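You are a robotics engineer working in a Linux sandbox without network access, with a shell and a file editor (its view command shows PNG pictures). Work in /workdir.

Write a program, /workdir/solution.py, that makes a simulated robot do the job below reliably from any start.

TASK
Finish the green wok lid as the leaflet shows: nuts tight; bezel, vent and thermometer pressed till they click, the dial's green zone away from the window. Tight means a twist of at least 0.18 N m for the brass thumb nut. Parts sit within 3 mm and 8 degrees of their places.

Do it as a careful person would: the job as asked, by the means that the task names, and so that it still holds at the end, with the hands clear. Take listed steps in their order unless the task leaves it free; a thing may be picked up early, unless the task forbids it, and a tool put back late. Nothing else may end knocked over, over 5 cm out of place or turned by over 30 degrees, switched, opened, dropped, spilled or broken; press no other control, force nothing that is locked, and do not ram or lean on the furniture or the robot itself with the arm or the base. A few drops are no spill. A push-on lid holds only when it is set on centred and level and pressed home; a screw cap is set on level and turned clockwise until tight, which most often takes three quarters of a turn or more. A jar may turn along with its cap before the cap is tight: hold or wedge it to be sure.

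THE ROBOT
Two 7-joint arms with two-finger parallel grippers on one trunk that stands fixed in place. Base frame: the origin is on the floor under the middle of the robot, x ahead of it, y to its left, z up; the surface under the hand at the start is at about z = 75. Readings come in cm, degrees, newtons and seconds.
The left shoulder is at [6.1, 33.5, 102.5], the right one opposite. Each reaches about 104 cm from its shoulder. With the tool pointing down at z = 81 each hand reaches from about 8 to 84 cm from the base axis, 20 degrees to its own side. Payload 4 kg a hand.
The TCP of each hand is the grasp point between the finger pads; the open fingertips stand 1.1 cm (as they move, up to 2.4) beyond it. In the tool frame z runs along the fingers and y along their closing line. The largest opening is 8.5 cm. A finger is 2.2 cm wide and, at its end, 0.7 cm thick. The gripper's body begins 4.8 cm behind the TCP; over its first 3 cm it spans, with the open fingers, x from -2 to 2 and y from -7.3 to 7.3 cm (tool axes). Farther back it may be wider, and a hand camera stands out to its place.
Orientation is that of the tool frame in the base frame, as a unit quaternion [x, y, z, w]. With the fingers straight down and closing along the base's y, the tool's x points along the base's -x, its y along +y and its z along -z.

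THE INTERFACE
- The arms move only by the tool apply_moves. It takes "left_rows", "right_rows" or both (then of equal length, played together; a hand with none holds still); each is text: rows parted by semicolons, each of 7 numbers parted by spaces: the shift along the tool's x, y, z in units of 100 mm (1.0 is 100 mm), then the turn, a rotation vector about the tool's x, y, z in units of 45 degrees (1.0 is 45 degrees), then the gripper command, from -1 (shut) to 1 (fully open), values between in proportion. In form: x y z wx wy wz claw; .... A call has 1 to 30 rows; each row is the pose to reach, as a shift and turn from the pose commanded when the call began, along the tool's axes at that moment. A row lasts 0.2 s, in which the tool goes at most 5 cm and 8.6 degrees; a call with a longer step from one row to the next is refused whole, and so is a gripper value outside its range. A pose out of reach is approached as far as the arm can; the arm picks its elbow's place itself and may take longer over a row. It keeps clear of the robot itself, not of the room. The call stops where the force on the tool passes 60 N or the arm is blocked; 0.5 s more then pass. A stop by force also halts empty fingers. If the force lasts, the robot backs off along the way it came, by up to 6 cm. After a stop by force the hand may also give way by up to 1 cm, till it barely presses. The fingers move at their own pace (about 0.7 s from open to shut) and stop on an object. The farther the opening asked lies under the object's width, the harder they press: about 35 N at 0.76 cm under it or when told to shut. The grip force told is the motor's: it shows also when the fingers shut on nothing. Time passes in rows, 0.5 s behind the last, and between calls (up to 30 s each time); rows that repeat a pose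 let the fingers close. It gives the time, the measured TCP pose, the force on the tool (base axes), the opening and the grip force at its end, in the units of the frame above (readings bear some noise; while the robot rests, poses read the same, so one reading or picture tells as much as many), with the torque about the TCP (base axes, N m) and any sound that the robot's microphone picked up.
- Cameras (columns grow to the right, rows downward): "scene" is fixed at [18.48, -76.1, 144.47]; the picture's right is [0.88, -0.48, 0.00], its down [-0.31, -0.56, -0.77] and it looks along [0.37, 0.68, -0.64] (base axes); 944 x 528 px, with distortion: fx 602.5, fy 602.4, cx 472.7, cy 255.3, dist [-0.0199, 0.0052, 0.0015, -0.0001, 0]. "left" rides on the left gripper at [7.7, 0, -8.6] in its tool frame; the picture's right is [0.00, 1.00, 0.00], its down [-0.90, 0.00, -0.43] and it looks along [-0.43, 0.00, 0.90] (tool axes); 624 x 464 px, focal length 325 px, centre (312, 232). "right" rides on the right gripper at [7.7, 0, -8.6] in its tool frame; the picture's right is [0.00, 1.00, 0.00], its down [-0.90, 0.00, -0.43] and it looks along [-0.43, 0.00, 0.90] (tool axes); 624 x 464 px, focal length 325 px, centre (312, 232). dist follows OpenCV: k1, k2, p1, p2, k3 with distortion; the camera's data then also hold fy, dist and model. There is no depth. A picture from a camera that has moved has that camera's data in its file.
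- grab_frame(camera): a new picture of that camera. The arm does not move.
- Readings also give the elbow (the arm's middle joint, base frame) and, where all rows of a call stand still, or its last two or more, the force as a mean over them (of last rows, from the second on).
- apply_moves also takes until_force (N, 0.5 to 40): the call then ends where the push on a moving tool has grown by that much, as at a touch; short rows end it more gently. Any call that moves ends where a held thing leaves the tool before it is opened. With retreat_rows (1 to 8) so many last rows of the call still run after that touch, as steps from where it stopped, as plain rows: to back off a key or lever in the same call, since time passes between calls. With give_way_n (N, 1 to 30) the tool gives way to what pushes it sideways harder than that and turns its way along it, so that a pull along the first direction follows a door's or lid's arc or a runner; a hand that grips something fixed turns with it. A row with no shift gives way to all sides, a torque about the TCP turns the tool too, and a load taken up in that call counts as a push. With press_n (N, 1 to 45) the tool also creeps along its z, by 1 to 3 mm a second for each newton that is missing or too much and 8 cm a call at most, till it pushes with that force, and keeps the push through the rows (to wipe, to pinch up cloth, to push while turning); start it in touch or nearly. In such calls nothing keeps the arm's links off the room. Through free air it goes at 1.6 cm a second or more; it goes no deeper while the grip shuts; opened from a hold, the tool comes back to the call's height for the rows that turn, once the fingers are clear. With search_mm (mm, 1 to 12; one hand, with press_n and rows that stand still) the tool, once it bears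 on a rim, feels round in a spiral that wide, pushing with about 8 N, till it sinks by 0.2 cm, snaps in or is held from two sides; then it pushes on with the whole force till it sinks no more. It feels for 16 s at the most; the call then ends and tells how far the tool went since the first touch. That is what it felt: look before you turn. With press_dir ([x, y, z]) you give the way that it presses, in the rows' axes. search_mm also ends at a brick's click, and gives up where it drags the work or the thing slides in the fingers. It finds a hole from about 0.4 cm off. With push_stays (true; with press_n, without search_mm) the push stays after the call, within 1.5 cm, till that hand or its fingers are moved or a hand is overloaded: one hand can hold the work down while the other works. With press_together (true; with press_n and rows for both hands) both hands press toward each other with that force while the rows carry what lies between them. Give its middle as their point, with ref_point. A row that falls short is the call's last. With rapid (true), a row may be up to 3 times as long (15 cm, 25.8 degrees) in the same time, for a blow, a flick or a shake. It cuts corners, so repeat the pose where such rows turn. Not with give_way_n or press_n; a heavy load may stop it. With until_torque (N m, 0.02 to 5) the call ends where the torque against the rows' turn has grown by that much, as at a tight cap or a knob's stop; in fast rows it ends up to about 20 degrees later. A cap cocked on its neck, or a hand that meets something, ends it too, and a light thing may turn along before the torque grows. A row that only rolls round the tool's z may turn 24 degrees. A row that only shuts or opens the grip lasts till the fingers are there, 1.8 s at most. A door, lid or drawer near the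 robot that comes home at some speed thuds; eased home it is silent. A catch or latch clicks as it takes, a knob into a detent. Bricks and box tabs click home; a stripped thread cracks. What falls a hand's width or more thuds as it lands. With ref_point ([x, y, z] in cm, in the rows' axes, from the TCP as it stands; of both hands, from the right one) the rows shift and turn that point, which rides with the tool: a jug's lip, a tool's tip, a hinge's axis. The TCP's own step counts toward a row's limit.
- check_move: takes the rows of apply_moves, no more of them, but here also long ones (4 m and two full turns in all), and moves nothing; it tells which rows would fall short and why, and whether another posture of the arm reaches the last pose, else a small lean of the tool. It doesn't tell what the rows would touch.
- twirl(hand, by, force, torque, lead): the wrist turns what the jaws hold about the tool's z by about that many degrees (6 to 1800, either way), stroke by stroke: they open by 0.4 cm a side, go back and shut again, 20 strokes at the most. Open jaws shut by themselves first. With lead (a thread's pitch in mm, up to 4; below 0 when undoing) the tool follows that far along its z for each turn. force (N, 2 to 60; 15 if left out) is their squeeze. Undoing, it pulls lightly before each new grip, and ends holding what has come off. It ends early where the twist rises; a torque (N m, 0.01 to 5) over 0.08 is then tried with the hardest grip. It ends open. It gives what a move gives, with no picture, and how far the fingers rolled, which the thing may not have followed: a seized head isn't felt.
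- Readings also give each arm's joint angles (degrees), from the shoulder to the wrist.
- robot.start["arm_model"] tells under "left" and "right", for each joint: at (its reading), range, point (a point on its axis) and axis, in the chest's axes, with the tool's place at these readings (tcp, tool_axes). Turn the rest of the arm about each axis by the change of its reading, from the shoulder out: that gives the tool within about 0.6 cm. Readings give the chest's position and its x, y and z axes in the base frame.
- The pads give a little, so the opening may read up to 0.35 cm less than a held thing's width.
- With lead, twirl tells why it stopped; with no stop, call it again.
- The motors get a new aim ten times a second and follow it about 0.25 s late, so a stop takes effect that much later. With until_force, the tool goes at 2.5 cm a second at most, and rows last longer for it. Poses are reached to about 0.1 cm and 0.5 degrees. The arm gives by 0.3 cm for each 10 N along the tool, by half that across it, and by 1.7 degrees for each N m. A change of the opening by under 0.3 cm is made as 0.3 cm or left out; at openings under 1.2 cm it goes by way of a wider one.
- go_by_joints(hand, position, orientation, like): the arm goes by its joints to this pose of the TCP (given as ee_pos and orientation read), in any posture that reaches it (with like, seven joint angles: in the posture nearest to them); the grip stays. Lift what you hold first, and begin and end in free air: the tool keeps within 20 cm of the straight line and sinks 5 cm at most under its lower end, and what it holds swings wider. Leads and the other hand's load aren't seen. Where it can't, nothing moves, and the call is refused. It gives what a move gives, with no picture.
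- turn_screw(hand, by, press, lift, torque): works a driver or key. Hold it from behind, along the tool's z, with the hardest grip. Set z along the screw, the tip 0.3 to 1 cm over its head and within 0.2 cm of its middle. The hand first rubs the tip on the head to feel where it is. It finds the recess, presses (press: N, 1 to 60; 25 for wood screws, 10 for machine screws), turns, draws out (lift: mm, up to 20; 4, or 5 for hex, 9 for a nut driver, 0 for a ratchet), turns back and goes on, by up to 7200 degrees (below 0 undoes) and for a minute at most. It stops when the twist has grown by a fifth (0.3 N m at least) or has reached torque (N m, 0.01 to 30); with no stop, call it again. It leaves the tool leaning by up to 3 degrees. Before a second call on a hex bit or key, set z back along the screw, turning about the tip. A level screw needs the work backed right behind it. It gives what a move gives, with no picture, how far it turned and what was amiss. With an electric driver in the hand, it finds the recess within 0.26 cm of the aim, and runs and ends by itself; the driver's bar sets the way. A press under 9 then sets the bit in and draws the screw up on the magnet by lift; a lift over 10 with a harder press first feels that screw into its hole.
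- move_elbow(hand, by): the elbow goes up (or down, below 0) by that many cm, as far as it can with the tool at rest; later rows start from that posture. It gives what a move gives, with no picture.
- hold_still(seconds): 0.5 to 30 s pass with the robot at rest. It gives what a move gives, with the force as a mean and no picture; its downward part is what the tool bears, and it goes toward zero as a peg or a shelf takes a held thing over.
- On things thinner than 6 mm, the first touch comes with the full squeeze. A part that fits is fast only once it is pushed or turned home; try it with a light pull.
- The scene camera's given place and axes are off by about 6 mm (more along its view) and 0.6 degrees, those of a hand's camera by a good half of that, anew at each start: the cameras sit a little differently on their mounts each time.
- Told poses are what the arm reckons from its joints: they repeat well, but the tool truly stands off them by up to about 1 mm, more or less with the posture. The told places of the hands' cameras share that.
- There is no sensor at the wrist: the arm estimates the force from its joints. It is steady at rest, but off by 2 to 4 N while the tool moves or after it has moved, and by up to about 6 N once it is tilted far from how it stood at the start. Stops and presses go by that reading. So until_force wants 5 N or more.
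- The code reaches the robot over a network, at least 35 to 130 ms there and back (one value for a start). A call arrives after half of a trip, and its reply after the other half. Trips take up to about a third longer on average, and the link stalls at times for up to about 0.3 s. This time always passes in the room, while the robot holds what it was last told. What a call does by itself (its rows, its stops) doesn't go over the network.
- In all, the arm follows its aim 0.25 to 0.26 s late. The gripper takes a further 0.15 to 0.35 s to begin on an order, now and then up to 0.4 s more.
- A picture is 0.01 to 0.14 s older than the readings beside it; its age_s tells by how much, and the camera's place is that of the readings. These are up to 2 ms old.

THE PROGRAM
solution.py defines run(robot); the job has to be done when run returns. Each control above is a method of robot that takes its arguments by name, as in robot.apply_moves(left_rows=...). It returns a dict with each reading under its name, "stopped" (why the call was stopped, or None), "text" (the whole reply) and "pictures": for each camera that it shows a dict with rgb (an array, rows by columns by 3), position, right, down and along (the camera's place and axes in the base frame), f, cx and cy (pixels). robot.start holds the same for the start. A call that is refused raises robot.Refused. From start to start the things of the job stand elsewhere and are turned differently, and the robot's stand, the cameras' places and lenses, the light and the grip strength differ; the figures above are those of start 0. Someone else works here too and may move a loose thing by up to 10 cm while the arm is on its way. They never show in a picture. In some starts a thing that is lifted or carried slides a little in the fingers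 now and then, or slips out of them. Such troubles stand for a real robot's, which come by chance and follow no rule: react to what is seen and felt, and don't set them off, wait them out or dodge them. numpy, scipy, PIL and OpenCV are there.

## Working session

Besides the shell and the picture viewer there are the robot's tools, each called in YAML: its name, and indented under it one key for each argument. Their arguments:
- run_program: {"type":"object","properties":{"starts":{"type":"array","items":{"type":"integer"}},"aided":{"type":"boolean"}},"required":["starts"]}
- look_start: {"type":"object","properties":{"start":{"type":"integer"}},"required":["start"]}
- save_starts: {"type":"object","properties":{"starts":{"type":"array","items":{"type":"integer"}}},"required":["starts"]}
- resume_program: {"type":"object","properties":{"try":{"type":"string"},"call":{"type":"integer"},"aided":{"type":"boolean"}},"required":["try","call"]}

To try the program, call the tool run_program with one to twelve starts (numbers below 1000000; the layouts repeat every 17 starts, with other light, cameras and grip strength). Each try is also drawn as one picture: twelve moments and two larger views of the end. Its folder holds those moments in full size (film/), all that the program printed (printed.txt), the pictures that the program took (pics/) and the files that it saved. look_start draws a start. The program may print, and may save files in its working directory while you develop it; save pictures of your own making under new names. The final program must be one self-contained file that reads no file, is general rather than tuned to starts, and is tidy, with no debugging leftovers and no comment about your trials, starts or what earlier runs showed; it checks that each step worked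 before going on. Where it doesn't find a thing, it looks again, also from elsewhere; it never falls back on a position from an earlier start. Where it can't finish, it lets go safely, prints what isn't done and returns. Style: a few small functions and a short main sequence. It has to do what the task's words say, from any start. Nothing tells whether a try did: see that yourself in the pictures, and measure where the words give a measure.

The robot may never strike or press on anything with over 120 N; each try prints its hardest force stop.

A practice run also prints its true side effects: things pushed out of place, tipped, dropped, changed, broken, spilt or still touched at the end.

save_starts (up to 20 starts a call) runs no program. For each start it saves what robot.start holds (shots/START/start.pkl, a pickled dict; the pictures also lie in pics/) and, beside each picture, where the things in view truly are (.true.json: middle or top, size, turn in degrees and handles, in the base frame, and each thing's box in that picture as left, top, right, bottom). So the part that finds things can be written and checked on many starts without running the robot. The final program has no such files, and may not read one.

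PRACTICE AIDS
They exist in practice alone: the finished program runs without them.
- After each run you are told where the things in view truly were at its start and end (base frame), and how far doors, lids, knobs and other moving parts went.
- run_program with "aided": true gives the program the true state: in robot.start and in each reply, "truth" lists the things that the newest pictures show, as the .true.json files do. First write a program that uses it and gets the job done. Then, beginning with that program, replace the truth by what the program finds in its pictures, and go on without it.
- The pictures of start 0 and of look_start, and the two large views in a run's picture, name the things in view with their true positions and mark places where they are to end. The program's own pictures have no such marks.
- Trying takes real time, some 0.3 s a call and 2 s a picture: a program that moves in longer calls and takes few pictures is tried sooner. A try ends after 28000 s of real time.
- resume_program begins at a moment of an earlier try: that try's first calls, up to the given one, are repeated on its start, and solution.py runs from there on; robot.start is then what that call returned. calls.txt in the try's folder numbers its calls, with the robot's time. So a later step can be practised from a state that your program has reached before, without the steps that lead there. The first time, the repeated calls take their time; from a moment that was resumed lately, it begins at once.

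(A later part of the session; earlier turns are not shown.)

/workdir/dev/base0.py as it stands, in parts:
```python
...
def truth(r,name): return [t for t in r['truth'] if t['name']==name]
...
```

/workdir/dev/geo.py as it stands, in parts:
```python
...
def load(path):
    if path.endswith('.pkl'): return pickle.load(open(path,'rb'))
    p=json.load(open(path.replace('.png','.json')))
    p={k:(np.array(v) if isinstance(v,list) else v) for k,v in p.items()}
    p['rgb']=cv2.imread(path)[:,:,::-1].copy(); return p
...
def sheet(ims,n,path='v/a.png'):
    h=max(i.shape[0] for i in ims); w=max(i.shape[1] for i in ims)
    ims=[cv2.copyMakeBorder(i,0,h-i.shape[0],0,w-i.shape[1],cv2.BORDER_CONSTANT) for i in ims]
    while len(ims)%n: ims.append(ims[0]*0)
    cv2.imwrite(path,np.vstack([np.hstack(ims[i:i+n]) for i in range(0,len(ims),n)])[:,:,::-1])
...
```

View /workdir/v/a.png

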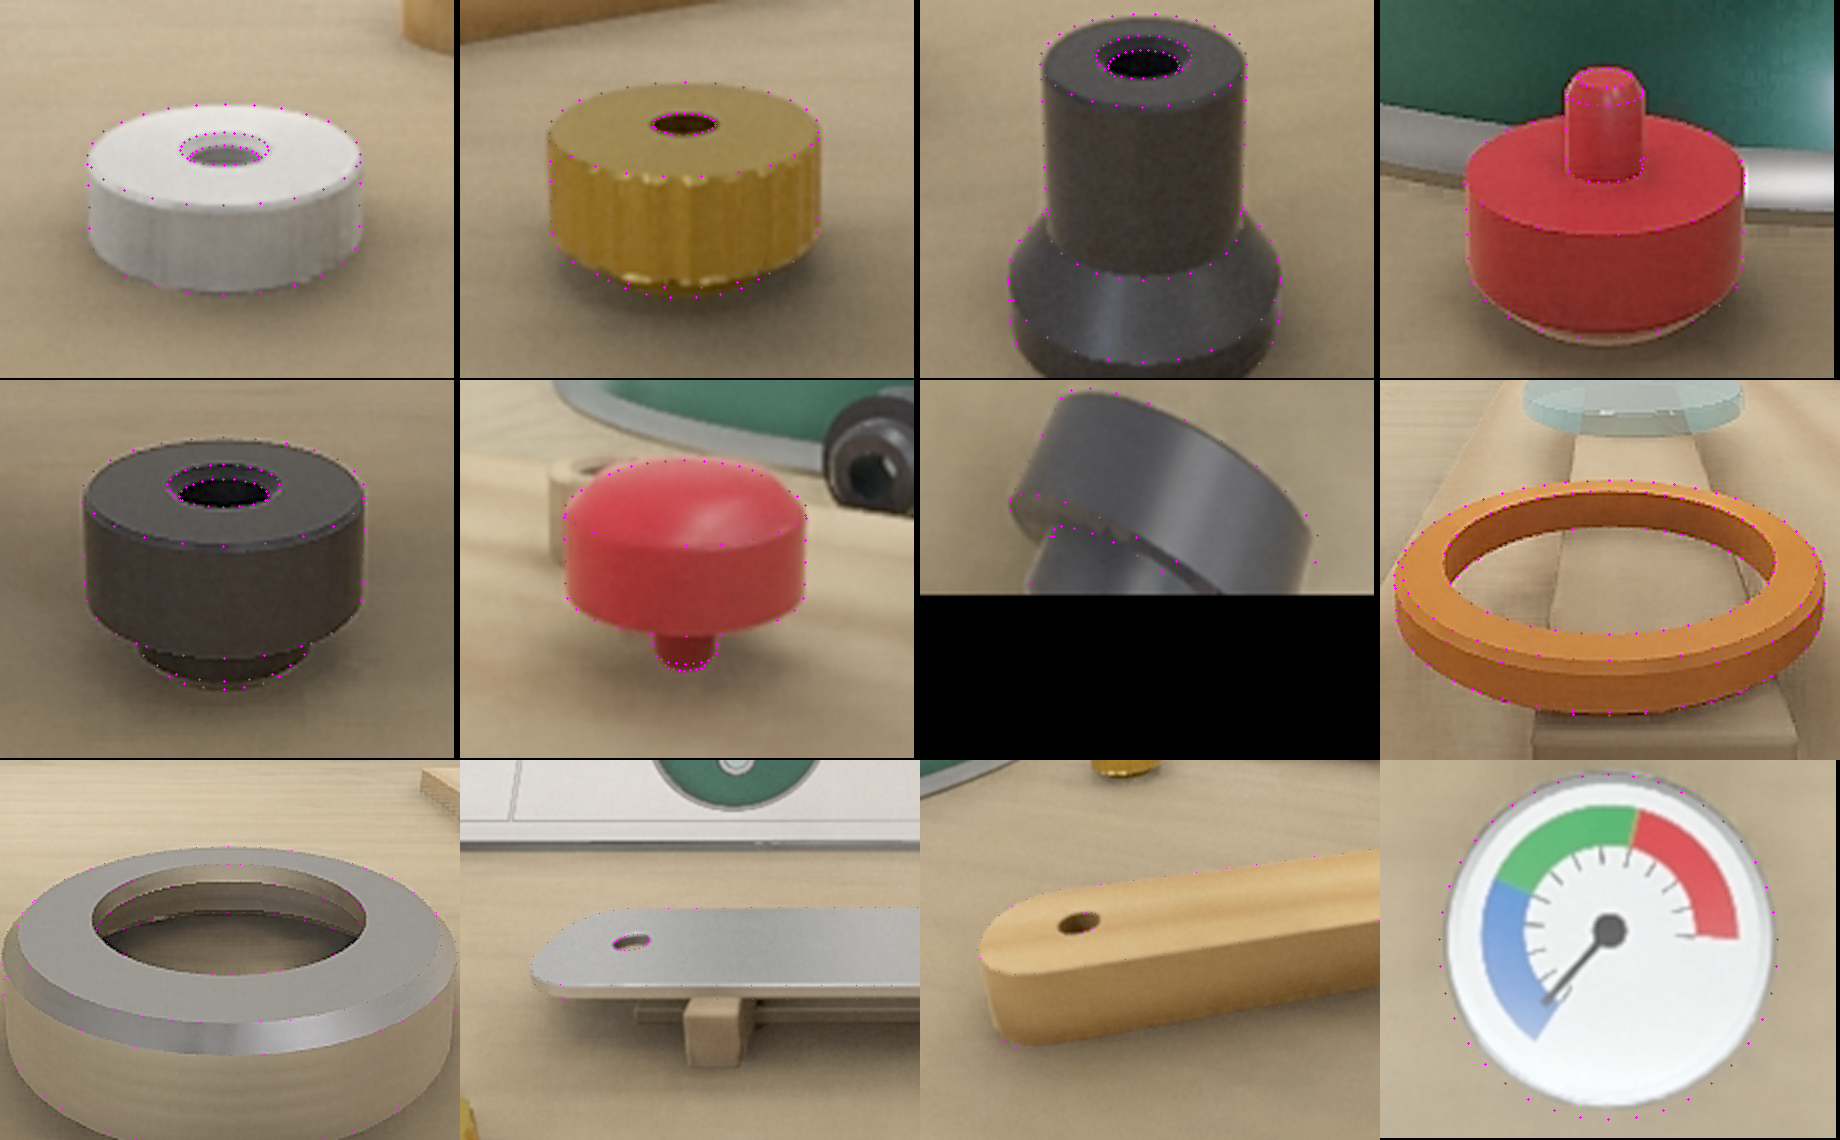

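```bash
cd /workdir && ls && wc -l src/* dev/* && cat src/a_geom.py src/b_shapes.py
```

```text
dev
pics
runs
shots
solution.py
src
start0
v
   82 src/a_geom.py
   90 src/b_shapes.py
  149 src/c_camera.py
   43 dev/base0.py
   53 dev/base1.py
   16 dev/fing.py
   61 dev/fing2.py
   27 dev/geo.py
   18 dev/lib.py
   86 dev/lidba.py
   18 dev/lidba2.py
   32 dev/lidba3.py
    6 dev/mounts.pkl
   12 dev/side.py
  693 total
"""Assembles the green wok lid in the order of its leaflet.

Parts are found by colour and then measured by fitting their outlines to the hand cameras' pictures. Each one is
gripped, measured again in the fingers, set on its place by sight and feel, and checked before the next is fetched.
Lengths are in cm, angles in degrees, poses are 4 x 4 matrices in the base frame.
"""
import itertools
from dataclasses import dataclass, field

import cv2
import numpy as np
from scipy.spatial.transform import Rotation

UP = np.array([0.0, 0.0, 1.0])


class Setback(Exception):
    """A step did not work out; it may be tried again."""


# ---------------------------------------------------------------- geometry

def turn(axis, degrees):
    return Rotation.from_rotvec(np.radians(degrees) * unit(np.asarray(axis, float))).as_matrix()


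def pose(position=(0, 0, 0), axes=None):
    result = np.eye(4)
    result[:3, 3] = position
    if axes is not None:
        result[:3, :3] = axes
    return result


def shifted(start, by):
    return pose(by) @ start


def inverse(transform):
    return np.linalg.inv(transform)


def apply(transform, points):
    return np.asarray(points, float) @ transform[:3, :3].T + transform[:3, 3]


def unit(vectors):
    return vectors / np.maximum(np.linalg.norm(vectors, axis=-1, keepdims=True), 1e-9)


def angle_between(a, b):
    return np.degrees(np.arccos(np.clip(np.sum(unit(a) * unit(b), axis=-1), -1, 1)))


def heading(vector):
    return np.degrees(np.arctan2(vector[1], vector[0]))


def wrapped(degrees):
    return (degrees + 180) % 360 - 180


def distance(a, b):
    """Level distance between two poses."""
    return np.linalg.norm(a[:2, 3] - b[:2, 3])


def levelled(transform):
    """The pose with its z turned straight up by the shortest way."""
    axis = transform[:3, 2]
    hinge = np.cross(axis, UP) if np.hypot(*axis[:2]) > 1e-6 else transform[:3, 0]
    return pose(transform[:3, 3], turn(hinge, angle_between(axis, UP)) @ transform[:3, :3])


def tool_axes(yaw, pitch=0.0):
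    """Fingers down; yaw 180 has the camera ahead, and a positive pitch leans the fingertips toward the camera."""
    return turn(UP, yaw) @ np.diag([-1.0, 1.0, -1.0]) @ turn([0, 1, 0], pitch)


def tool_yaw(tool):
    return heading(tool[:3, 1]) - 90


# ---------------------------------------------------------------- shapes

def ring_edges(centre, radius, count, contrast=0):
    """Rows of point, tangent and contrast (1: brighter inside, -1: darker inside, 0: either) round a level circle."""
    a = np.linspace(0, 2 * np.pi, count, endpoint=False)
    out = np.c_[np.cos(a), np.sin(a), np.zeros(count)]
    return np.c_[centre + radius * out, np.cross(UP, out), np.full(count, contrast)]


def line_edges(a, b, count, contrast=0):
    return np.c_[np.linspace(a, b, count), np.tile(np.subtract(b, a), (count, 1)), np.full(count, contrast)]


def moved_edges(transform, edges):
    return np.c_[apply(transform, edges[:, :3]), edges[:, 3:6] @ transform[:3, :3].T, edges[:, 6]]


class Solid:
    """A profile of (radius, height) points swept round the z axis, or round a rectangular core for a long part."""
    CELL = 0.02

    def __init__(self, profile, core=(0, 0), marks=None):
        self.profile, self.core = np.array(profile, float), np.array(core, float)
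        self.marks = np.zeros((0, 7)) if marks is None else marks
        self.radius, self.height = self.profile.max(axis=0)
        self.span = np.linalg.norm(self.core) + self.radius
        self.sides = np.roll(self.profile, -1, axis=0) - self.profile
        self.normals = unit(self.sides[:, ::-1] * [1, -1])
        self.section = np.zeros((int(self.height / self.CELL) + 3, int(self.radius / self.CELL) + 3), np.uint8)
        cv2.fillPoly(self.section, [np.round(self.profile / self.CELL + [0, 1]).astype(np.int32)], 1)
        self.out = ring_edges(0, 1, int(np.clip(20 * self.radius, 16, 80)))[:, :3]
        self.spine = np.sign(np.round(self.out, 6)) * np.append(self.core, 0)
        for side in (1, -1) if self.core.any() else ():
            flank = np.linspace([-core[0], side * core[1], 0], [core[0], side * core[1], 0], 18)[1:-1]
            self.spine = np.vstack([self.spine, flank])
            self.out = np.vstack([self.out, np.tile([0, side, 0], (len(flank), 1))])
        self.rings = self.spine + self.profile[:, :1, None] * self.out + self.profile[:, 1:, None] * UP

    def contains(self, points):
        radius = np.linalg.norm(np.maximum(np.abs(points[..., :2]) - self.core, 0), axis=-1)
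        rows = np.clip(np.round(points[..., 2] / self.CELL + 1), 0, self.section.shape[0] - 1).astype(int)
        columns = np.minimum(np.round(radius / self.CELL), self.section.shape[1] - 1).astype(int)
        return self.section[rows, columns] > 0

    def hides(self, points, eye):
        steps = np.geomspace(0.07, np.hypot(2 * self.radius, self.height), 22)
        return self.contains(points[:, None] + unit(eye - points)[:, None] * steps[:, None]).any(axis=1)

    def edges(self, eye):
        """The creases and outlines that are seen from a point."""
        faces = self.normals[:, :1, None] * self.out + self.normals[:, 1:, None] * UP
        before = np.roll(faces, 1, axis=0)
        seen, seen_before = [np.sum(f * (eye - self.rings), axis=2) > 0 for f in (faces, before)]
        crease = np.sum(faces * before, axis=2) < 0.88
        keep = ((seen != seen_before) | (seen & crease)) & (self.profile[:, :1] > 0)
        tangents = np.broadcast_to(np.cross(UP, self.out), self.rings.shape)
        found = [np.c_[self.rings[keep], tangents[keep], unit(faces + before)[keep]]]
        for corner, side, (out, up) in zip(self.profile, self.sides, self.normals):
            graze = (out * corner[0] - up * (eye[2] - corner[1])) / max(out * np.hypot(*eye[:2]), 1e-9)
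            if abs(graze) < 0.97 and out > 0 and np.hypot(*side) > 0.2 and not self.core.any():
                along = corner + np.linspace(0.1, 0.9, int(np.hypot(*side) * 4) + 1)[:, None] * side
                for a in np.radians(heading(eye)) + np.array([1, -1]) * np.arccos(graze):
                    plane = np.array([[np.cos(a), np.sin(a), 0], UP])
                    found.append(np.c_[along @ plane, np.tile(np.r_[side @ plane, [out, up] @ plane], (len(along), 1))])
        found = np.vstack(found)
        found = found[~self.hides(found[:, :3] + 0.04 * found[:, 6:], eye)]
        marks = self.marks if eye[2] > self.height else self.marks[:0]
        return np.vstack([np.c_[found[:, :6], np.zeros(len(found))], marks])


def stud_holes(radius, height):
    return np.vstack([ring_edges([x, 0, height], radius, 24, -1) for x in (-STUD_X, STUD_X)])


STUD_X = 5.2
SHAPES = {
    'seal': Solid([(1.8, 0), (2.22, 0), (2.3, 0.08), (2.3, 0.42), (2.22, 0.5), (1.8, 0.5)]),
    'pane': Solid([(0, 0), (2.3, 0), (2.3, 0.5), (0, 0.5)]),
    'bezel': Solid([(2.68, 0), (3, 0), (3, 1), (2.8, 1.2), (1.85, 1.2), (1.85, 0.9), (2.68, 0.9)]),
    'grommet': Solid([(0.38, 0), (0.65, 0), (0.78, 0.15), (0.78, 0.6), (1.2, 0.6), (1.2, 1.5), (0.48, 1.5), (0.38, 1.4)]),
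    'valve': Solid([(0, 0), (0.23, 0), (0.33, 0.12), (0.33, 0.8), (1.2, 0.8), (1.2, 1.65), (0.8, 1.9), (0, 2)]),
    'thermometer': Solid([(0, 0), (0.2, 0), (0.3, 0.2), (0.3, 2.4), (2, 2.4), (2, 3.6), (0, 3.6)]),
    'washer': Solid([(0.33, 0.1), (0.42, 0), (1.3, 0), (1.3, 0.8), (0.42, 0.8), (0.33, 0.7)]),
    'shield': Solid([(0, 0), (1.4, 0), (1.4, 0.3), (0, 0.3)], (5.6, 0.3), stud_holes(0.36, 0.3)),
    'post': Solid([(0.33, 0), (1.35, 0), (1.35, 0.5), (0.95, 1.05), (0.95, 2.8), (0.44, 2.8), (0.33, 2.7)]),
    'bar': Solid([(0, 0), (1.3, 0), (1.3, 1.6), (0, 1.6)], (5.6, 0.1), stud_holes(0.36, 1.6)),
    'nut': Solid([(0.3, 0), (0.9, 0), (0.9, 0.3), (1.28, 0.3), (1.28, 1.3), (0.3, 1.3)]),
}
```

```bash
cd /workdir && cat src/c_camera.py && cat dev/base1.py dev/lib.py dev/geo.py
```

```text
# ---------------------------------------------------------------- the gripper and its camera

MOUNT = pose([7.7, 0, -8.6], turn([0, 1, 0], -25.5) @ turn(UP, 90))
PAD_LENGTH, PAD_HALF_WIDTH, FULL_OPENING = 3.74, 1.1, 8.5


def fingertip(opening):
    """How far the fingertips stand beyond the TCP."""
    return np.interp(opening, [0, 2.44, 3.44, 4.64, 6.04, 7.3, 8.52], [2.4, 2.39, 2.32, 2.17, 1.88, 1.54, 1.1])


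def finger_thickness(behind_tip):
    return np.interp(behind_tip, [0.6, 1.5, 3.7, 4.6, 7.0], [0.7, 1.45, 1.9, 3.1, 4.0])


def pad_edges(opening):
    """The edges of the finger pads and of the bright strips on their flanks, in the tool frame."""
    x, y, tip = PAD_HALF_WIDTH, opening / 2, fingertip(opening)
    inner, outer, root = y + 0.146, y + 0.66, tip - PAD_LENGTH
    one = np.vstack([line_edges((x, inner, tip - 0.6), (x, inner, root + 0.1), 14, 1),
                     line_edges((x, outer, root + 0.1), (x, outer, tip - 0.6), 14, 1),
                     line_edges((x, inner + 0.08, root), (x, outer - 0.08, root), 5, 1),
                     line_edges((-x, y, tip - 0.6), (-x, y, root + 0.3), 12),
                     line_edges((-0.55, y, tip), (0.55, y, tip), 6),
                     line_edges((0.88, y + 0.1, tip - 0.03), (0.88, outer - 0.1, tip - 0.03), 4)])
    return np.vstack([one, one * [1, -1, 1, 1, -1, 1, -1]])


class View:
    """A picture of a hand camera, with the pose of its tool and the opening of its fingers."""

    def __init__(self, picture, tool, mount, opening):
        self.rgb = cv2.GaussianBlur(picture['rgb'].astype(np.float32), (0, 0), 0.6)
        self.focal, self.centre = picture['f'], np.array([picture['cx'], picture['cy']])
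        self.tool, self.mount, self.opening = tool, mount, opening
        self.camera = tool @ mount
        self.eye, self.axes = self.camera[:3, 3], self.camera[:3, :3]

    def project(self, points):
        local = (points - self.eye) @ self.axes
        return self.centre + self.focal * local[..., :2] / np.maximum(local[..., 2:], 0.1)

    def point_at(self, pixels, height):
        """Where the rays through these pixels reach a height."""
        flat = (np.asarray(pixels, float) - self.centre) / self.focal
        rays = flat @ self.axes[:, :2].T + self.axes[:, 2]
        return self.eye + rays * (height - self.eye[2]) / np.minimum(rays[..., 2:], -0.05)

    def shows(self, points):
        """Which points lie in the picture and are not behind a finger."""
        pixels = self.project(points)
        framed = np.all((pixels > 3) & (pixels < np.array(self.rgb.shape[1::-1]) - 4), axis=-1)
        eye = self.mount[:3, 3]
        rays = apply(inverse(self.tool), points) - eye
        planes = np.array([2.0, 1.5, 1.15, 0.6, 0, -0.6, -1.15])
        share = (planes - eye[0]) / np.minimum(rays[..., :1], -1e-6)
        behind_tip = fingertip(self.opening) - (eye[2] + share * rays[..., 2:])
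        aside = np.abs(eye[1] + share * rays[..., 1:2]) - self.opening / 2
        blocked = (share < 1) & (behind_tip > np.where(planes > 1.2, PAD_LENGTH, -0.1))
        blocked &= (aside > np.where(share > 0.9, 0.15, -0.08)) & (aside < finger_thickness(behind_tip) + 0.1)
        return framed & ~blocked.any(axis=-1)

    def sample(self, image, pixels):
        pixels = pixels.astype(np.float32)
        return cv2.remap(image, pixels[..., 0], pixels[..., 1], cv2.INTER_CUBIC, borderMode=cv2.BORDER_REPLICATE)

    def trace(self, edges):
        """The pixels of edge points, and the edges' normals there."""
        pixels = self.project(edges[:, :3])
        along = unit(self.project(edges[:, :3] + 0.01 * unit(edges[:, 3:6])) - pixels)
        return pixels, along[:, ::-1] * [1, -1]

    def steps_across(self, edges, reach):
        """For each edge point the offset in pixels to the clearest step nearby, its strength, and the normal."""
        pixels, normals = self.trace(edges)
        offsets = np.arange(-reach - 1, reach + 1.01, 0.5)
        colours = self.sample(self.rgb, pixels[:, None] + normals[:, None] * offsets[:, None])
        change, offsets = colours[:, 2:] - colours[:, :-2], offsets[1:-1]
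        signed = np.maximum(0, 1.7 * edges[:, 6:] * change.mean(axis=2))
        strength = np.where(edges[:, 6:] == 0, np.linalg.norm(change, axis=2), signed)
        left, middle, right = strength[:, :-2], strength[:, 1:-1], strength[:, 2:]
        peaks = np.where((middle >= left) & (middle >= right), middle, 0)
        best = np.argmax(peaks * np.exp(-(offsets[1:-1] / reach) ** 2), axis=1)
        left, middle, right = (a[np.arange(len(best)), best] for a in (left, peaks, right))
        fine = np.clip(0.25 * (left - right) / np.minimum(left - 2 * middle + right, -1e-6), -0.5, 0.5)
        return offsets[1:-1][best] + fine, middle, normals


def visible_edges(shape, where, view):
    edges = moved_edges(where, shape.edges(apply(inverse(where), view.eye)))
    return edges[view.shows(edges[:, :3])]


def fit(shape, guess, views, slack, reaches=(4, 3, 2, 2), basis=np.eye(3), start=None):
    """Lays a shape's edges on those of the pictures. Gives its pose and the share of its edges that were met.

    slack holds how far the pose may be off the guess: three shifts and three turns, along the basis' axes.
    """
    where = guess if start is None else start
    spread = np.kron(np.eye(2), basis) * np.r_[slack[:3], np.radians(slack[3:])]
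    prior = np.linalg.inv(spread @ spread.T)
    met = 0.0
    for reach in reaches:
        pivot = where[:3, 3]
        gone = np.r_[pivot - guess[:3, 3], Rotation.from_matrix(where[:3, :3] @ guess[:3, :3].T).as_rotvec()]
        normal_matrix, pull, hits = prior.copy(), -prior @ gone, []
        for view in views:
            edges = visible_edges(shape, where, view)
            if len(edges) < 8:
                continue
            offsets, strength, normals = view.steps_across(edges, reach)
            local = (edges[:, :3] - view.eye) @ view.axes
            depth = local[:, 2:]
            slope = np.c_[normals, -np.sum(normals * local[:, :2] / depth, axis=1)] * view.focal / depth @ view.axes.T
            jacobian = np.c_[slope, np.cross(edges[:, :3] - pivot, slope)]
            clear = strength ** 2 / (strength ** 2 + 12.0 ** 2)
            weights = clear / (1 + (offsets / (0.3 * reach)) ** 2)
            normal_matrix += jacobian.T @ (jacobian * weights[:, None])
            pull += jacobian.T @ (weights * offsets)
            hits.append(clear * np.exp(-offsets ** 2))
        if not hits:
            return where, 0.0
        step = np.linalg.solve(normal_matrix, pull)
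        where = pose(pivot + step[:3], Rotation.from_rotvec(step[3:]).as_matrix() @ where[:3, :3])
        met = np.concatenate(hits).mean()
    return where, met


class Pads:
    def __init__(self, opening):
        self.lines = pad_edges(opening)

    def edges(self, eye):
        return self.lines


def calibrate(picture, opening):
    """How the camera really sits on the tool, from the fingers in its picture; and how well they were met."""
    view, pads = View(picture, pose(), MOUNT, opening), Pads(opening)
    view.shows = lambda points: np.ones(len(points), bool)
    soft = cv2.GaussianBlur(view.rgb[..., 2], (0, 0), 1.5)
    shifts = np.array(list(itertools.product(np.arange(-1.3, 1.31, 0.1), repeat=3)))
    pixels, normals = view.project(pads.lines[:, :3] + shifts[:, None]), view.trace(pads.lines)[1]
    change = view.sample(soft, pixels + normals / 2) - view.sample(soft, pixels - normals / 2)
    score = np.minimum(np.where(pads.lines[:, 6] == 0, np.abs(change), pads.lines[:, 6] * change), 6).mean(axis=1)
    tool, met = fit(pads, pose(), [view], [0.5] * 3 + [0.3] * 3, (4, 3, 2, 2, 2), start=pose(shifts[score.argmax()]))
    return inverse(tool) @ MOUNT, met

import numpy as np, cv2, time, pickle
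from scipy.spatial.transform import Rotation as Rot
np.set_printoptions(precision=3, suppress=True, linewidth=150)
DOWN = np.diag([-1., 1., -1.])
def Rz(d): return Rot.from_euler('z', d, degrees=True).as_matrix()
def Ry(d): return Rot.from_euler('y', d, degrees=True).as_matrix()
def down(yaw=0, pitch=0): return Rz(yaw) @ DOWN @ Ry(pitch)
def yaw_of(R): return np.degrees(np.arctan2(-R[0,1], R[1,1]))
class Arm:
    def __init__(s, robot, side):
        s.robot, s.side = robot, side
        s.sg = 1 if side=='left' else -1
        s.S = np.array([6.05, 33.3*s.sg, 102.5])
        s.r = robot.start; s.claw = 1.0
    @property
    def p(s): return np.array(s.r[s.side+'_ee_pos'], float)
    @property
    def R(s): return Rot.from_quat(s.r[s.side+'_orientation']).as_matrix()
    def force(s): return np.array(s.r[s.side+'_contact_force'], float)
    def opening(s): return s.r[s.side+'_opening']
    def q(s): return s.r[s.side+'_joint angles']
    def az(s,p,R):
        w=p-30.95*R[:,2]-s.S
        return np.degrees(np.arctan2(w[1],w[0])), np.linalg.norm(w)
    def unwrap(s,p,R,j7=0):
        mid=s.az(p,R)[0]+s.sg*(180-j7)
        return mid+(yaw_of(R)-mid+180)%360-180
    def move(s, p=None, R=None, width=None, step=4.5, hold=0, **kw):
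        p0,R0=s.p,s.R
        p = p0 if p is None else np.array(p, float); R = R0 if R is None else R
        if width is not None: s.claw = float(np.clip(width/8.5*2-1, -1, 1))
        y0=s.unwrap(p0,R0,s.q()[6]); y1=s.unwrap(p,R)
        if abs((y1-y0+180)%360-180)<5: y1=y0+(y1-y0+180)%360-180
        T0=Rz(-y0)@R0; w=Rot.from_matrix(T0.T@Rz(-y1)@R).as_rotvec()
        n = int(max(1, np.ceil(np.linalg.norm(p-p0)/step), np.ceil(np.hypot(y1-y0,np.degrees(np.linalg.norm(w)))/8.2)))
        ts=[min(k/n,1) for k in range(1,n+1+hold)]
        P=[(p0+(p-p0)*t, Rz(y0+(y1-y0)*t)@T0@Rot.from_rotvec(w*t).as_matrix()) for t in ts]
        for i in range(0,len(P),30):
            if i: p0,R0=s.p,s.R
            rows=[np.r_[R0.T@(a-p0)/10, Rot.from_matrix(R0.T@b).as_rotvec(degrees=True)/45, s.claw] for a,b in P[i:i+30]]
            s.r = s.robot.apply_moves(**{s.side+'_rows': '; '.join(' '.join('%.5f' % v for v in r) for r in rows)}, **kw)
            if s.r['stopped']: print('STOP',s.r['stopped']); break
            if np.linalg.norm(s.p-P[i:i+30][-1][0])>.5 and not kw: print('SHORT',p,s.p,s.q(),s.az(p,R),s.r['text'].split('time:')[0]); break
        return s.r
    def look(s):
        s.r = s.robot.grab_frame(camera=s.side) | {k:v for k,v in s.r.items() if k.startswith(s.side)}
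        pic=dict(s.r['pictures'][s.side]); pic['p']=s.p; pic['R']=s.R; pic['w']=s.opening(); pic['side']=s.side
        return pic
CAMP=np.array([7.7,0,-8.6]); CAMA=np.array([-0.43,0,0.903])
def aim(target, dist, yaw, pitch, up=0):
    R=down(yaw,pitch)
    return np.array(target)-R@(CAMP+dist*(Ry(up)@CAMA)), R
def save(pic,name): pickle.dump(pic,open(name+'.pkl','wb'))
import sys, glob, pickle, types, time
sys.path.insert(0,'/workdir/dev')
import geo
from geo import load, sheet, gam
for f in sorted(glob.glob('/workdir/src/[a-y]_*.py')): exec(compile(open(f).read(),f,'exec'))
np.set_printoptions(precision=3, suppress=True, linewidth=170)
def mounts(start):
    return {s:calibrate(start['pictures'][s],start[s+'_opening'])[0] for s in ('left','right')}
def view_of(p,M,side=None):
    if 'p' in p: tool=pose(p['p'],p['R'])
    else: tool=pose(p['position'],np.c_[p['right'],p['down'],p['along']])@inverse(MOUNT)
    v=View(p,tool,M[p.get('side',side)],p.get('w',8.5)); v.raw=p['rgb']; return v
def crop(v,X,hw,hh,z,items=(),g=.7):
    u=np.round(v.project(np.asarray(X,float))).astype(int); im=cv2.copyMakeBorder(v.raw,300,300,300,300,0); u=np.clip(u,-100,700)
    c=gam(cv2.resize(im[300+u[1]-hh:300+u[1]+hh,300+u[0]-hw:300+u[0]+hw],None,fx=z,fy=z,interpolation=cv2.INTER_CUBIC),g)
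    for sh,T in items:
        for q in v.project(visible_edges(sh,T,v)[:,:3]): cv2.circle(c,tuple(np.round((q-u+[hw,hh]+.5)*z-.5).astype(int).tolist()),1 if z>2.2 else 0,(255,0,255),-1)
    return c
import numpy as np, json, cv2, pickle
def load(path):
    if path.endswith('.pkl'): return pickle.load(open(path,'rb'))
    p=json.load(open(path.replace('.png','.json')))
    p={k:(np.array(v) if isinstance(v,list) else v) for k,v in p.items()}
    p['rgb']=cv2.imread(path)[:,:,::-1].copy(); return p
def ray(p,u,v):
    d=p['along']+(u-p['cx'])/p['f']*p['right']+(v-p['cy'])/p['f']*p['down']; return d/np.linalg.norm(d)
def tri(obs):
    A=np.zeros((3,3));b=np.zeros(3)
    for p,u,v in obs:
        d=ray(p,u,v);M=np.eye(3)-np.outer(d,d);A+=M;b+=M@p['position']
    return np.linalg.solve(A,b)
def proj(p,X):
    d=np.asarray(X,float)-p['position']; z=d@p['along']
    return np.stack([p['cx']+p['f']*(d@p['right'])/z,p['cy']+p['f']*(d@p['down'])/z],-1)
def plane_view(p,o,a,b,w,h,res):
    u,v=np.meshgrid(np.arange(int(w*res))/res,np.arange(int(h*res))/res)
    X=np.array(o)+u[...,None]*np.array(a)+v[...,None]*np.array(b)
    m=proj(p,X).astype(np.float32)
    return cv2.remap(p['rgb'],m[...,0],m[...,1],cv2.INTER_CUBIC)
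def sheet(ims,n,path='v/a.png'):
    h=max(i.shape[0] for i in ims); w=max(i.shape[1] for i in ims)
    ims=[cv2.copyMakeBorder(i,0,h-i.shape[0],0,w-i.shape[1],cv2.BORDER_CONSTANT) for i in ims]
    while len(ims)%n: ims.append(ims[0]*0)
    cv2.imwrite(path,np.vstack([np.hstack(ims[i:i+n]) for i in range(0,len(ims),n)])[:,:,::-1])
def gam(im,g=0.7): return (255*(im/255.)**g).astype(np.uint8)
```

View /workdir/start0/pics/000_scene.png

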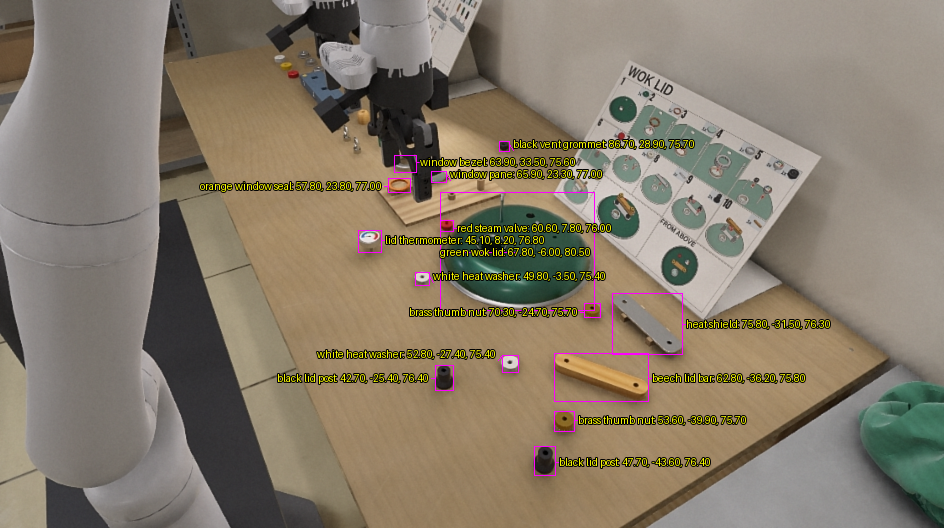

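```bash
cd /workdir && ls v runs runs/003_start13 runs/004_start0 | head -150; python3 -c "
import pickle
t=pickle.load(open('runs/006_start17/truth.pkl','rb'))
print(type(t))
for x in (t if isinstance(t,list) else t.items()): print(x)
"; cat solution.py | tail -50
```

```text
runs:
002_start0
003_start0
003_start13
004_start0
005_start3
005_start7
006_start17
006_start19
006_start23
006_start24
006_start25
006_start27
006_start29
006_start30

runs/003_start13:
bezel_s.pkl
calls.txt
film
film.png
grom_s.pkl
grom_t.pkl
pics
printed.txt
solution.py
thermo_t.pkl
valve_s.pkl

runs/004_start0:
bar_s.pkl
bezel_s.pkl
board_t.pkl
calls.txt
film
film.png
grom_s.pkl
leaf.pkl
lid_s.pkl
lid_t.pkl
lid_w.pkl
nut_s.pkl
pane_s.pkl
pics
post_s.pkl
printed.txt
seal_s.pkl
shield_s.pkl
solution.py
thermo_s.pkl
valve_s.pkl
washer_s.pkl

v:
a.png
b.png
sc0.png
sc1.png
sc2.png
<class 'list'>
{'name': 'green wok lid', 'centre': [67.8, -6.0, 80.5], 'size': [27.7, 27.7, 11.0], 'yaw': -88.0, 'tilt': 0, 'foot_top_z': [75.0, 86.0]}
{'name': 'orange window seal', 'centre': [57.8, 23.8, 77.0], 'size': [4.6, 4.6, 0.5], 'yaw': -87.0, 'tilt': 0, 'foot_top_z': [76.8, 77.3]}
{'name': 'window pane', 'centre': [65.9, 23.3, 77.0], 'size': [4.6, 4.6, 0.5], 'yaw': -90.0, 'tilt': 0, 'foot_top_z': [76.8, 77.3]}
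{'name': 'heat shield', 'centre': [75.8, -31.5, 76.3], 'size': [14.0, 3.4, 0.3], 'yaw': -90.0, 'tilt': 0, 'foot_top_z': [76.2, 76.5]}
{'name': 'beech lid bar', 'centre': [62.8, -36.2, 75.8], 'size': [13.8, 2.8, 1.6], 'yaw': 125.0, 'tilt': 0, 'foot_top_z': [75.0, 76.6]}
{'name': 'white heat washer', 'centre': [52.8, -27.4, 75.4], 'size': [2.6, 2.5, 0.8], 'yaw': 1.0, 'tilt': 0, 'foot_top_z': [75.0, 75.8]}
{'name': 'black lid post', 'centre': [42.7, -25.4, 76.4], 'size': [2.7, 2.7, 2.8], 'yaw': 10.0, 'tilt': 0, 'foot_top_z': [75.0, 77.8]}
{'name': 'white heat washer', 'centre': [49.8, -3.5, 75.4], 'size': [2.6, 2.5, 0.8], 'yaw': -142.0, 'tilt': 0, 'foot_top_z': [75.0, 75.8]}
{'name': 'black lid post', 'centre': [47.7, -43.6, 76.4], 'size': [2.7, 2.7, 2.8], 'yaw': 78.0, 'tilt': 0, 'foot_top_z': [75.0, 77.8]}
{'name': 'window bezel', 'centre': [63.9, 33.5, 75.6], 'size': [6.0, 6.0, 1.2], 'yaw': 136.0, 'tilt': 0, 'foot_top_z': [75.0, 76.2]}
{'name': 'black vent grommet', 'centre': [86.7, 28.9, 75.7], 'size': [2.4, 2.3, 1.5], 'yaw': 127.0, 'tilt': 0, 'foot_top_z': [75.0, 76.5]}
{'name': 'red steam valve', 'centre': [60.6, 7.8, 76.0], 'size': [2.4, 2.4, 2.0], 'yaw': 119.0, 'tilt': 180, 'foot_top_z': [75.0, 77.0]}
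{'name': 'lid thermometer', 'centre': [45.1, 8.2, 76.8], 'size': [4.0, 4.0, 3.6], 'yaw': -43.0, 'tilt': 0, 'foot_top_z': [75.0, 78.6]}
{'name': 'brass thumb nut', 'centre': [53.6, -39.9, 75.7], 'size': [2.6, 2.5, 1.3], 'yaw': 85.0, 'tilt': 0, 'foot_top_z': [75.0, 76.3]}
{'name': 'brass thumb nut', 'centre': [70.3, -24.7, 75.7], 'size': [2.6, 2.5, 1.3], 'yaw': 132.0, 'tilt': 0, 'foot_top_z': [75.0, 76.3]}
{'name': 'eye nut', 'centre': [56.3, 44.4, 77.0], 'size': [3.2, 1.8, 4.0], 'yaw': -90.0, 'tilt': 0, 'foot_top_z': [75.0, 79.0]}
{'name': 'wok lid leaflet', 'centre': [94.7, -14.2, 88.3], 'size': [42.0, 19.3, 26.5], 'yaw': -90.0, 'tilt': 0, 'foot_top_z': [75.0, 101.5]}
{'name': 'green long grip', 'centre': [70.8, 44.4, 78.1], 'size': [3.2, 3.0, 6.2], 'yaw': -90.0, 'tilt': 0, 'foot_top_z': [75.0, 81.2]}
        p0,R0=s.p,s.R
        p = p0 if p is None else np.array(p, float); R = R0 if R is None else R
        if width is not None: s.claw = float(np.clip(width/8.5*2-1, -1, 1))
        y0=s.unwrap(p0,R0,s.q()[6]); y1=s.unwrap(p,R)
        if abs((y1-y0+180)%360-180)<5: y1=y0+(y1-y0+180)%360-180
        T0=Rz(-y0)@R0; w=Rot.from_matrix(T0.T@Rz(-y1)@R).as_rotvec()
        n = int(max(1, np.ceil(np.linalg.norm(p-p0)/step), np.ceil(np.hypot(y1-y0,np.degrees(np.linalg.norm(w)))/8.2)))
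        ts=[min(k/n,1) for k in range(1,n+1+hold)]
        P=[(p0+(p-p0)*t, Rz(y0+(y1-y0)*t)@T0@Rot.from_rotvec(w*t).as_matrix()) for t in ts]
        for i in range(0,len(P),30):
            if i: p0,R0=s.p,s.R
            rows=[np.r_[R0.T@(a-p0)/10, Rot.from_matrix(R0.T@b).as_rotvec(degrees=True)/45, s.claw] for a,b in P[i:i+30]]
            s.r = s.robot.apply_moves(**{s.side+'_rows': '; '.join(' '.join('%.5f' % v for v in r) for r in rows)}, **kw)
            if s.r['stopped']: print('STOP',s.r['stopped']); break
            if np.linalg.norm(s.p-P[i:i+30][-1][0])>.5 and not kw: print('SHORT',p,s.p,s.q(),s.az(p,R),s.r['text'].split('time:')[0]); break
        return s.r
    def look(s):
        s.r = s.robot.grab_frame(camera=s.side) | {k:v for k,v in s.r.items() if k.startswith(s.side)}
        pic=dict(s.r['pictures'][s.side]); pic['p']=s.p; pic['R']=s.R; pic['w']=s.opening(); pic['side']=s.side
        return pic
CAMP=np.array([7.7,0,-8.6]); CAMA=np.array([-0.43,0,0.903])
def aim(target, dist, yaw, pitch, up=0):
    R=down(yaw,pitch)
    return np.array(target)-R@(CAMP+dist*(Ry(up)@CAMA)), R
def save(pic,name): pickle.dump(pic,open(name+'.pkl','wb'))
def run(robot):
    L, R = Arm(robot,'left'), Arm(robot,'right')
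    T={}
    def note(r):
        for t in r['truth']: T[(t['name'],tuple(t['centre']))]=t
    note(robot.start)
    save({k:v for k,v in robot.start.items()},'start')
    rng=np.random.default_rng(int(L.p[0]*100))
    for A in (L,R): A.move([38,42*A.sg,102],down(100*A.sg))
    for A in (L,R):
        for k,(x,y,pitch) in enumerate([(50,38,0),(50,10,0),(68,10,25),(68,38,25)]):
            A.move([x,y*A.sg,101],down(180,pitch),hold=1); save(A.look(),f'survey_{A.side}{k}'); note(A.r)
        names=('seal','pane','bezel','grommet','valve','thermometer') if A is L else ('washer','post','nut','shield','bar')
        for k,t in enumerate(sorted([t for t in T.values() if t['name'].split()[-1] in names and t['name']!='eye nut' and t['centre'][1]<50],key=lambda t:t['centre'][0])):
            c=np.array(t['centre']); az=A.az(c,DOWN)[0]; d=np.hypot(*(c-A.S)[:2])
            if d>69: yaw,pitch=az+180+rng.uniform(-20,20),20
            elif d<40: yaw,pitch=az+90*A.sg,0
            else: yaw,pitch=az+rng.uniform(100,260),0
            Rm=down(yaw,pitch); n=t['name'].split()[-1]
            p=c-Rm@[2,0,10.5]; p[2]=max(p[2],90)
            A.move(p,Rm,width=8.5,hold=1); v=A.look(); v['t']=t; save(v,f'far_{A.side}{k}_{n}')
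            A.move(c-Rm@[0,0,6.],Rm,width=min(t['size'][1]+1.4,8.5),hold=2); v=A.look(); v['t']=t; save(v,f'near_{A.side}{k}_{n}')
            A.move(A.p+[0,0,10])
        A.move([38,42*A.sg,102],down(100*A.sg),width=8.5)
    save(list(T.values()),'truth')
```

```bash
cd /workdir && cat > /tmp/l.py <<'E'
import sys; sys.path.insert(0,'/workdir/dev')
from lib import *
p=load('runs/004_start0/leaf.pkl')
im=cv2.resize(p['rgb'],None,fx=2.4,fy=2.4,interpolation=cv2.INTER_CUBIC)
sheet([im],1)
p=load('runs/004_start0/thermo_s.pkl'); q=load('runs/003_start13/thermo_t.pkl')
sheet([cv2.resize(x['rgb'],None,fx=1.3,fy=1.3,interpolation=cv2.INTER_CUBIC) for x in (p,q)],2,'v/b.png')
E
python3 /tmp/l.py
```

```text
(no output)
```

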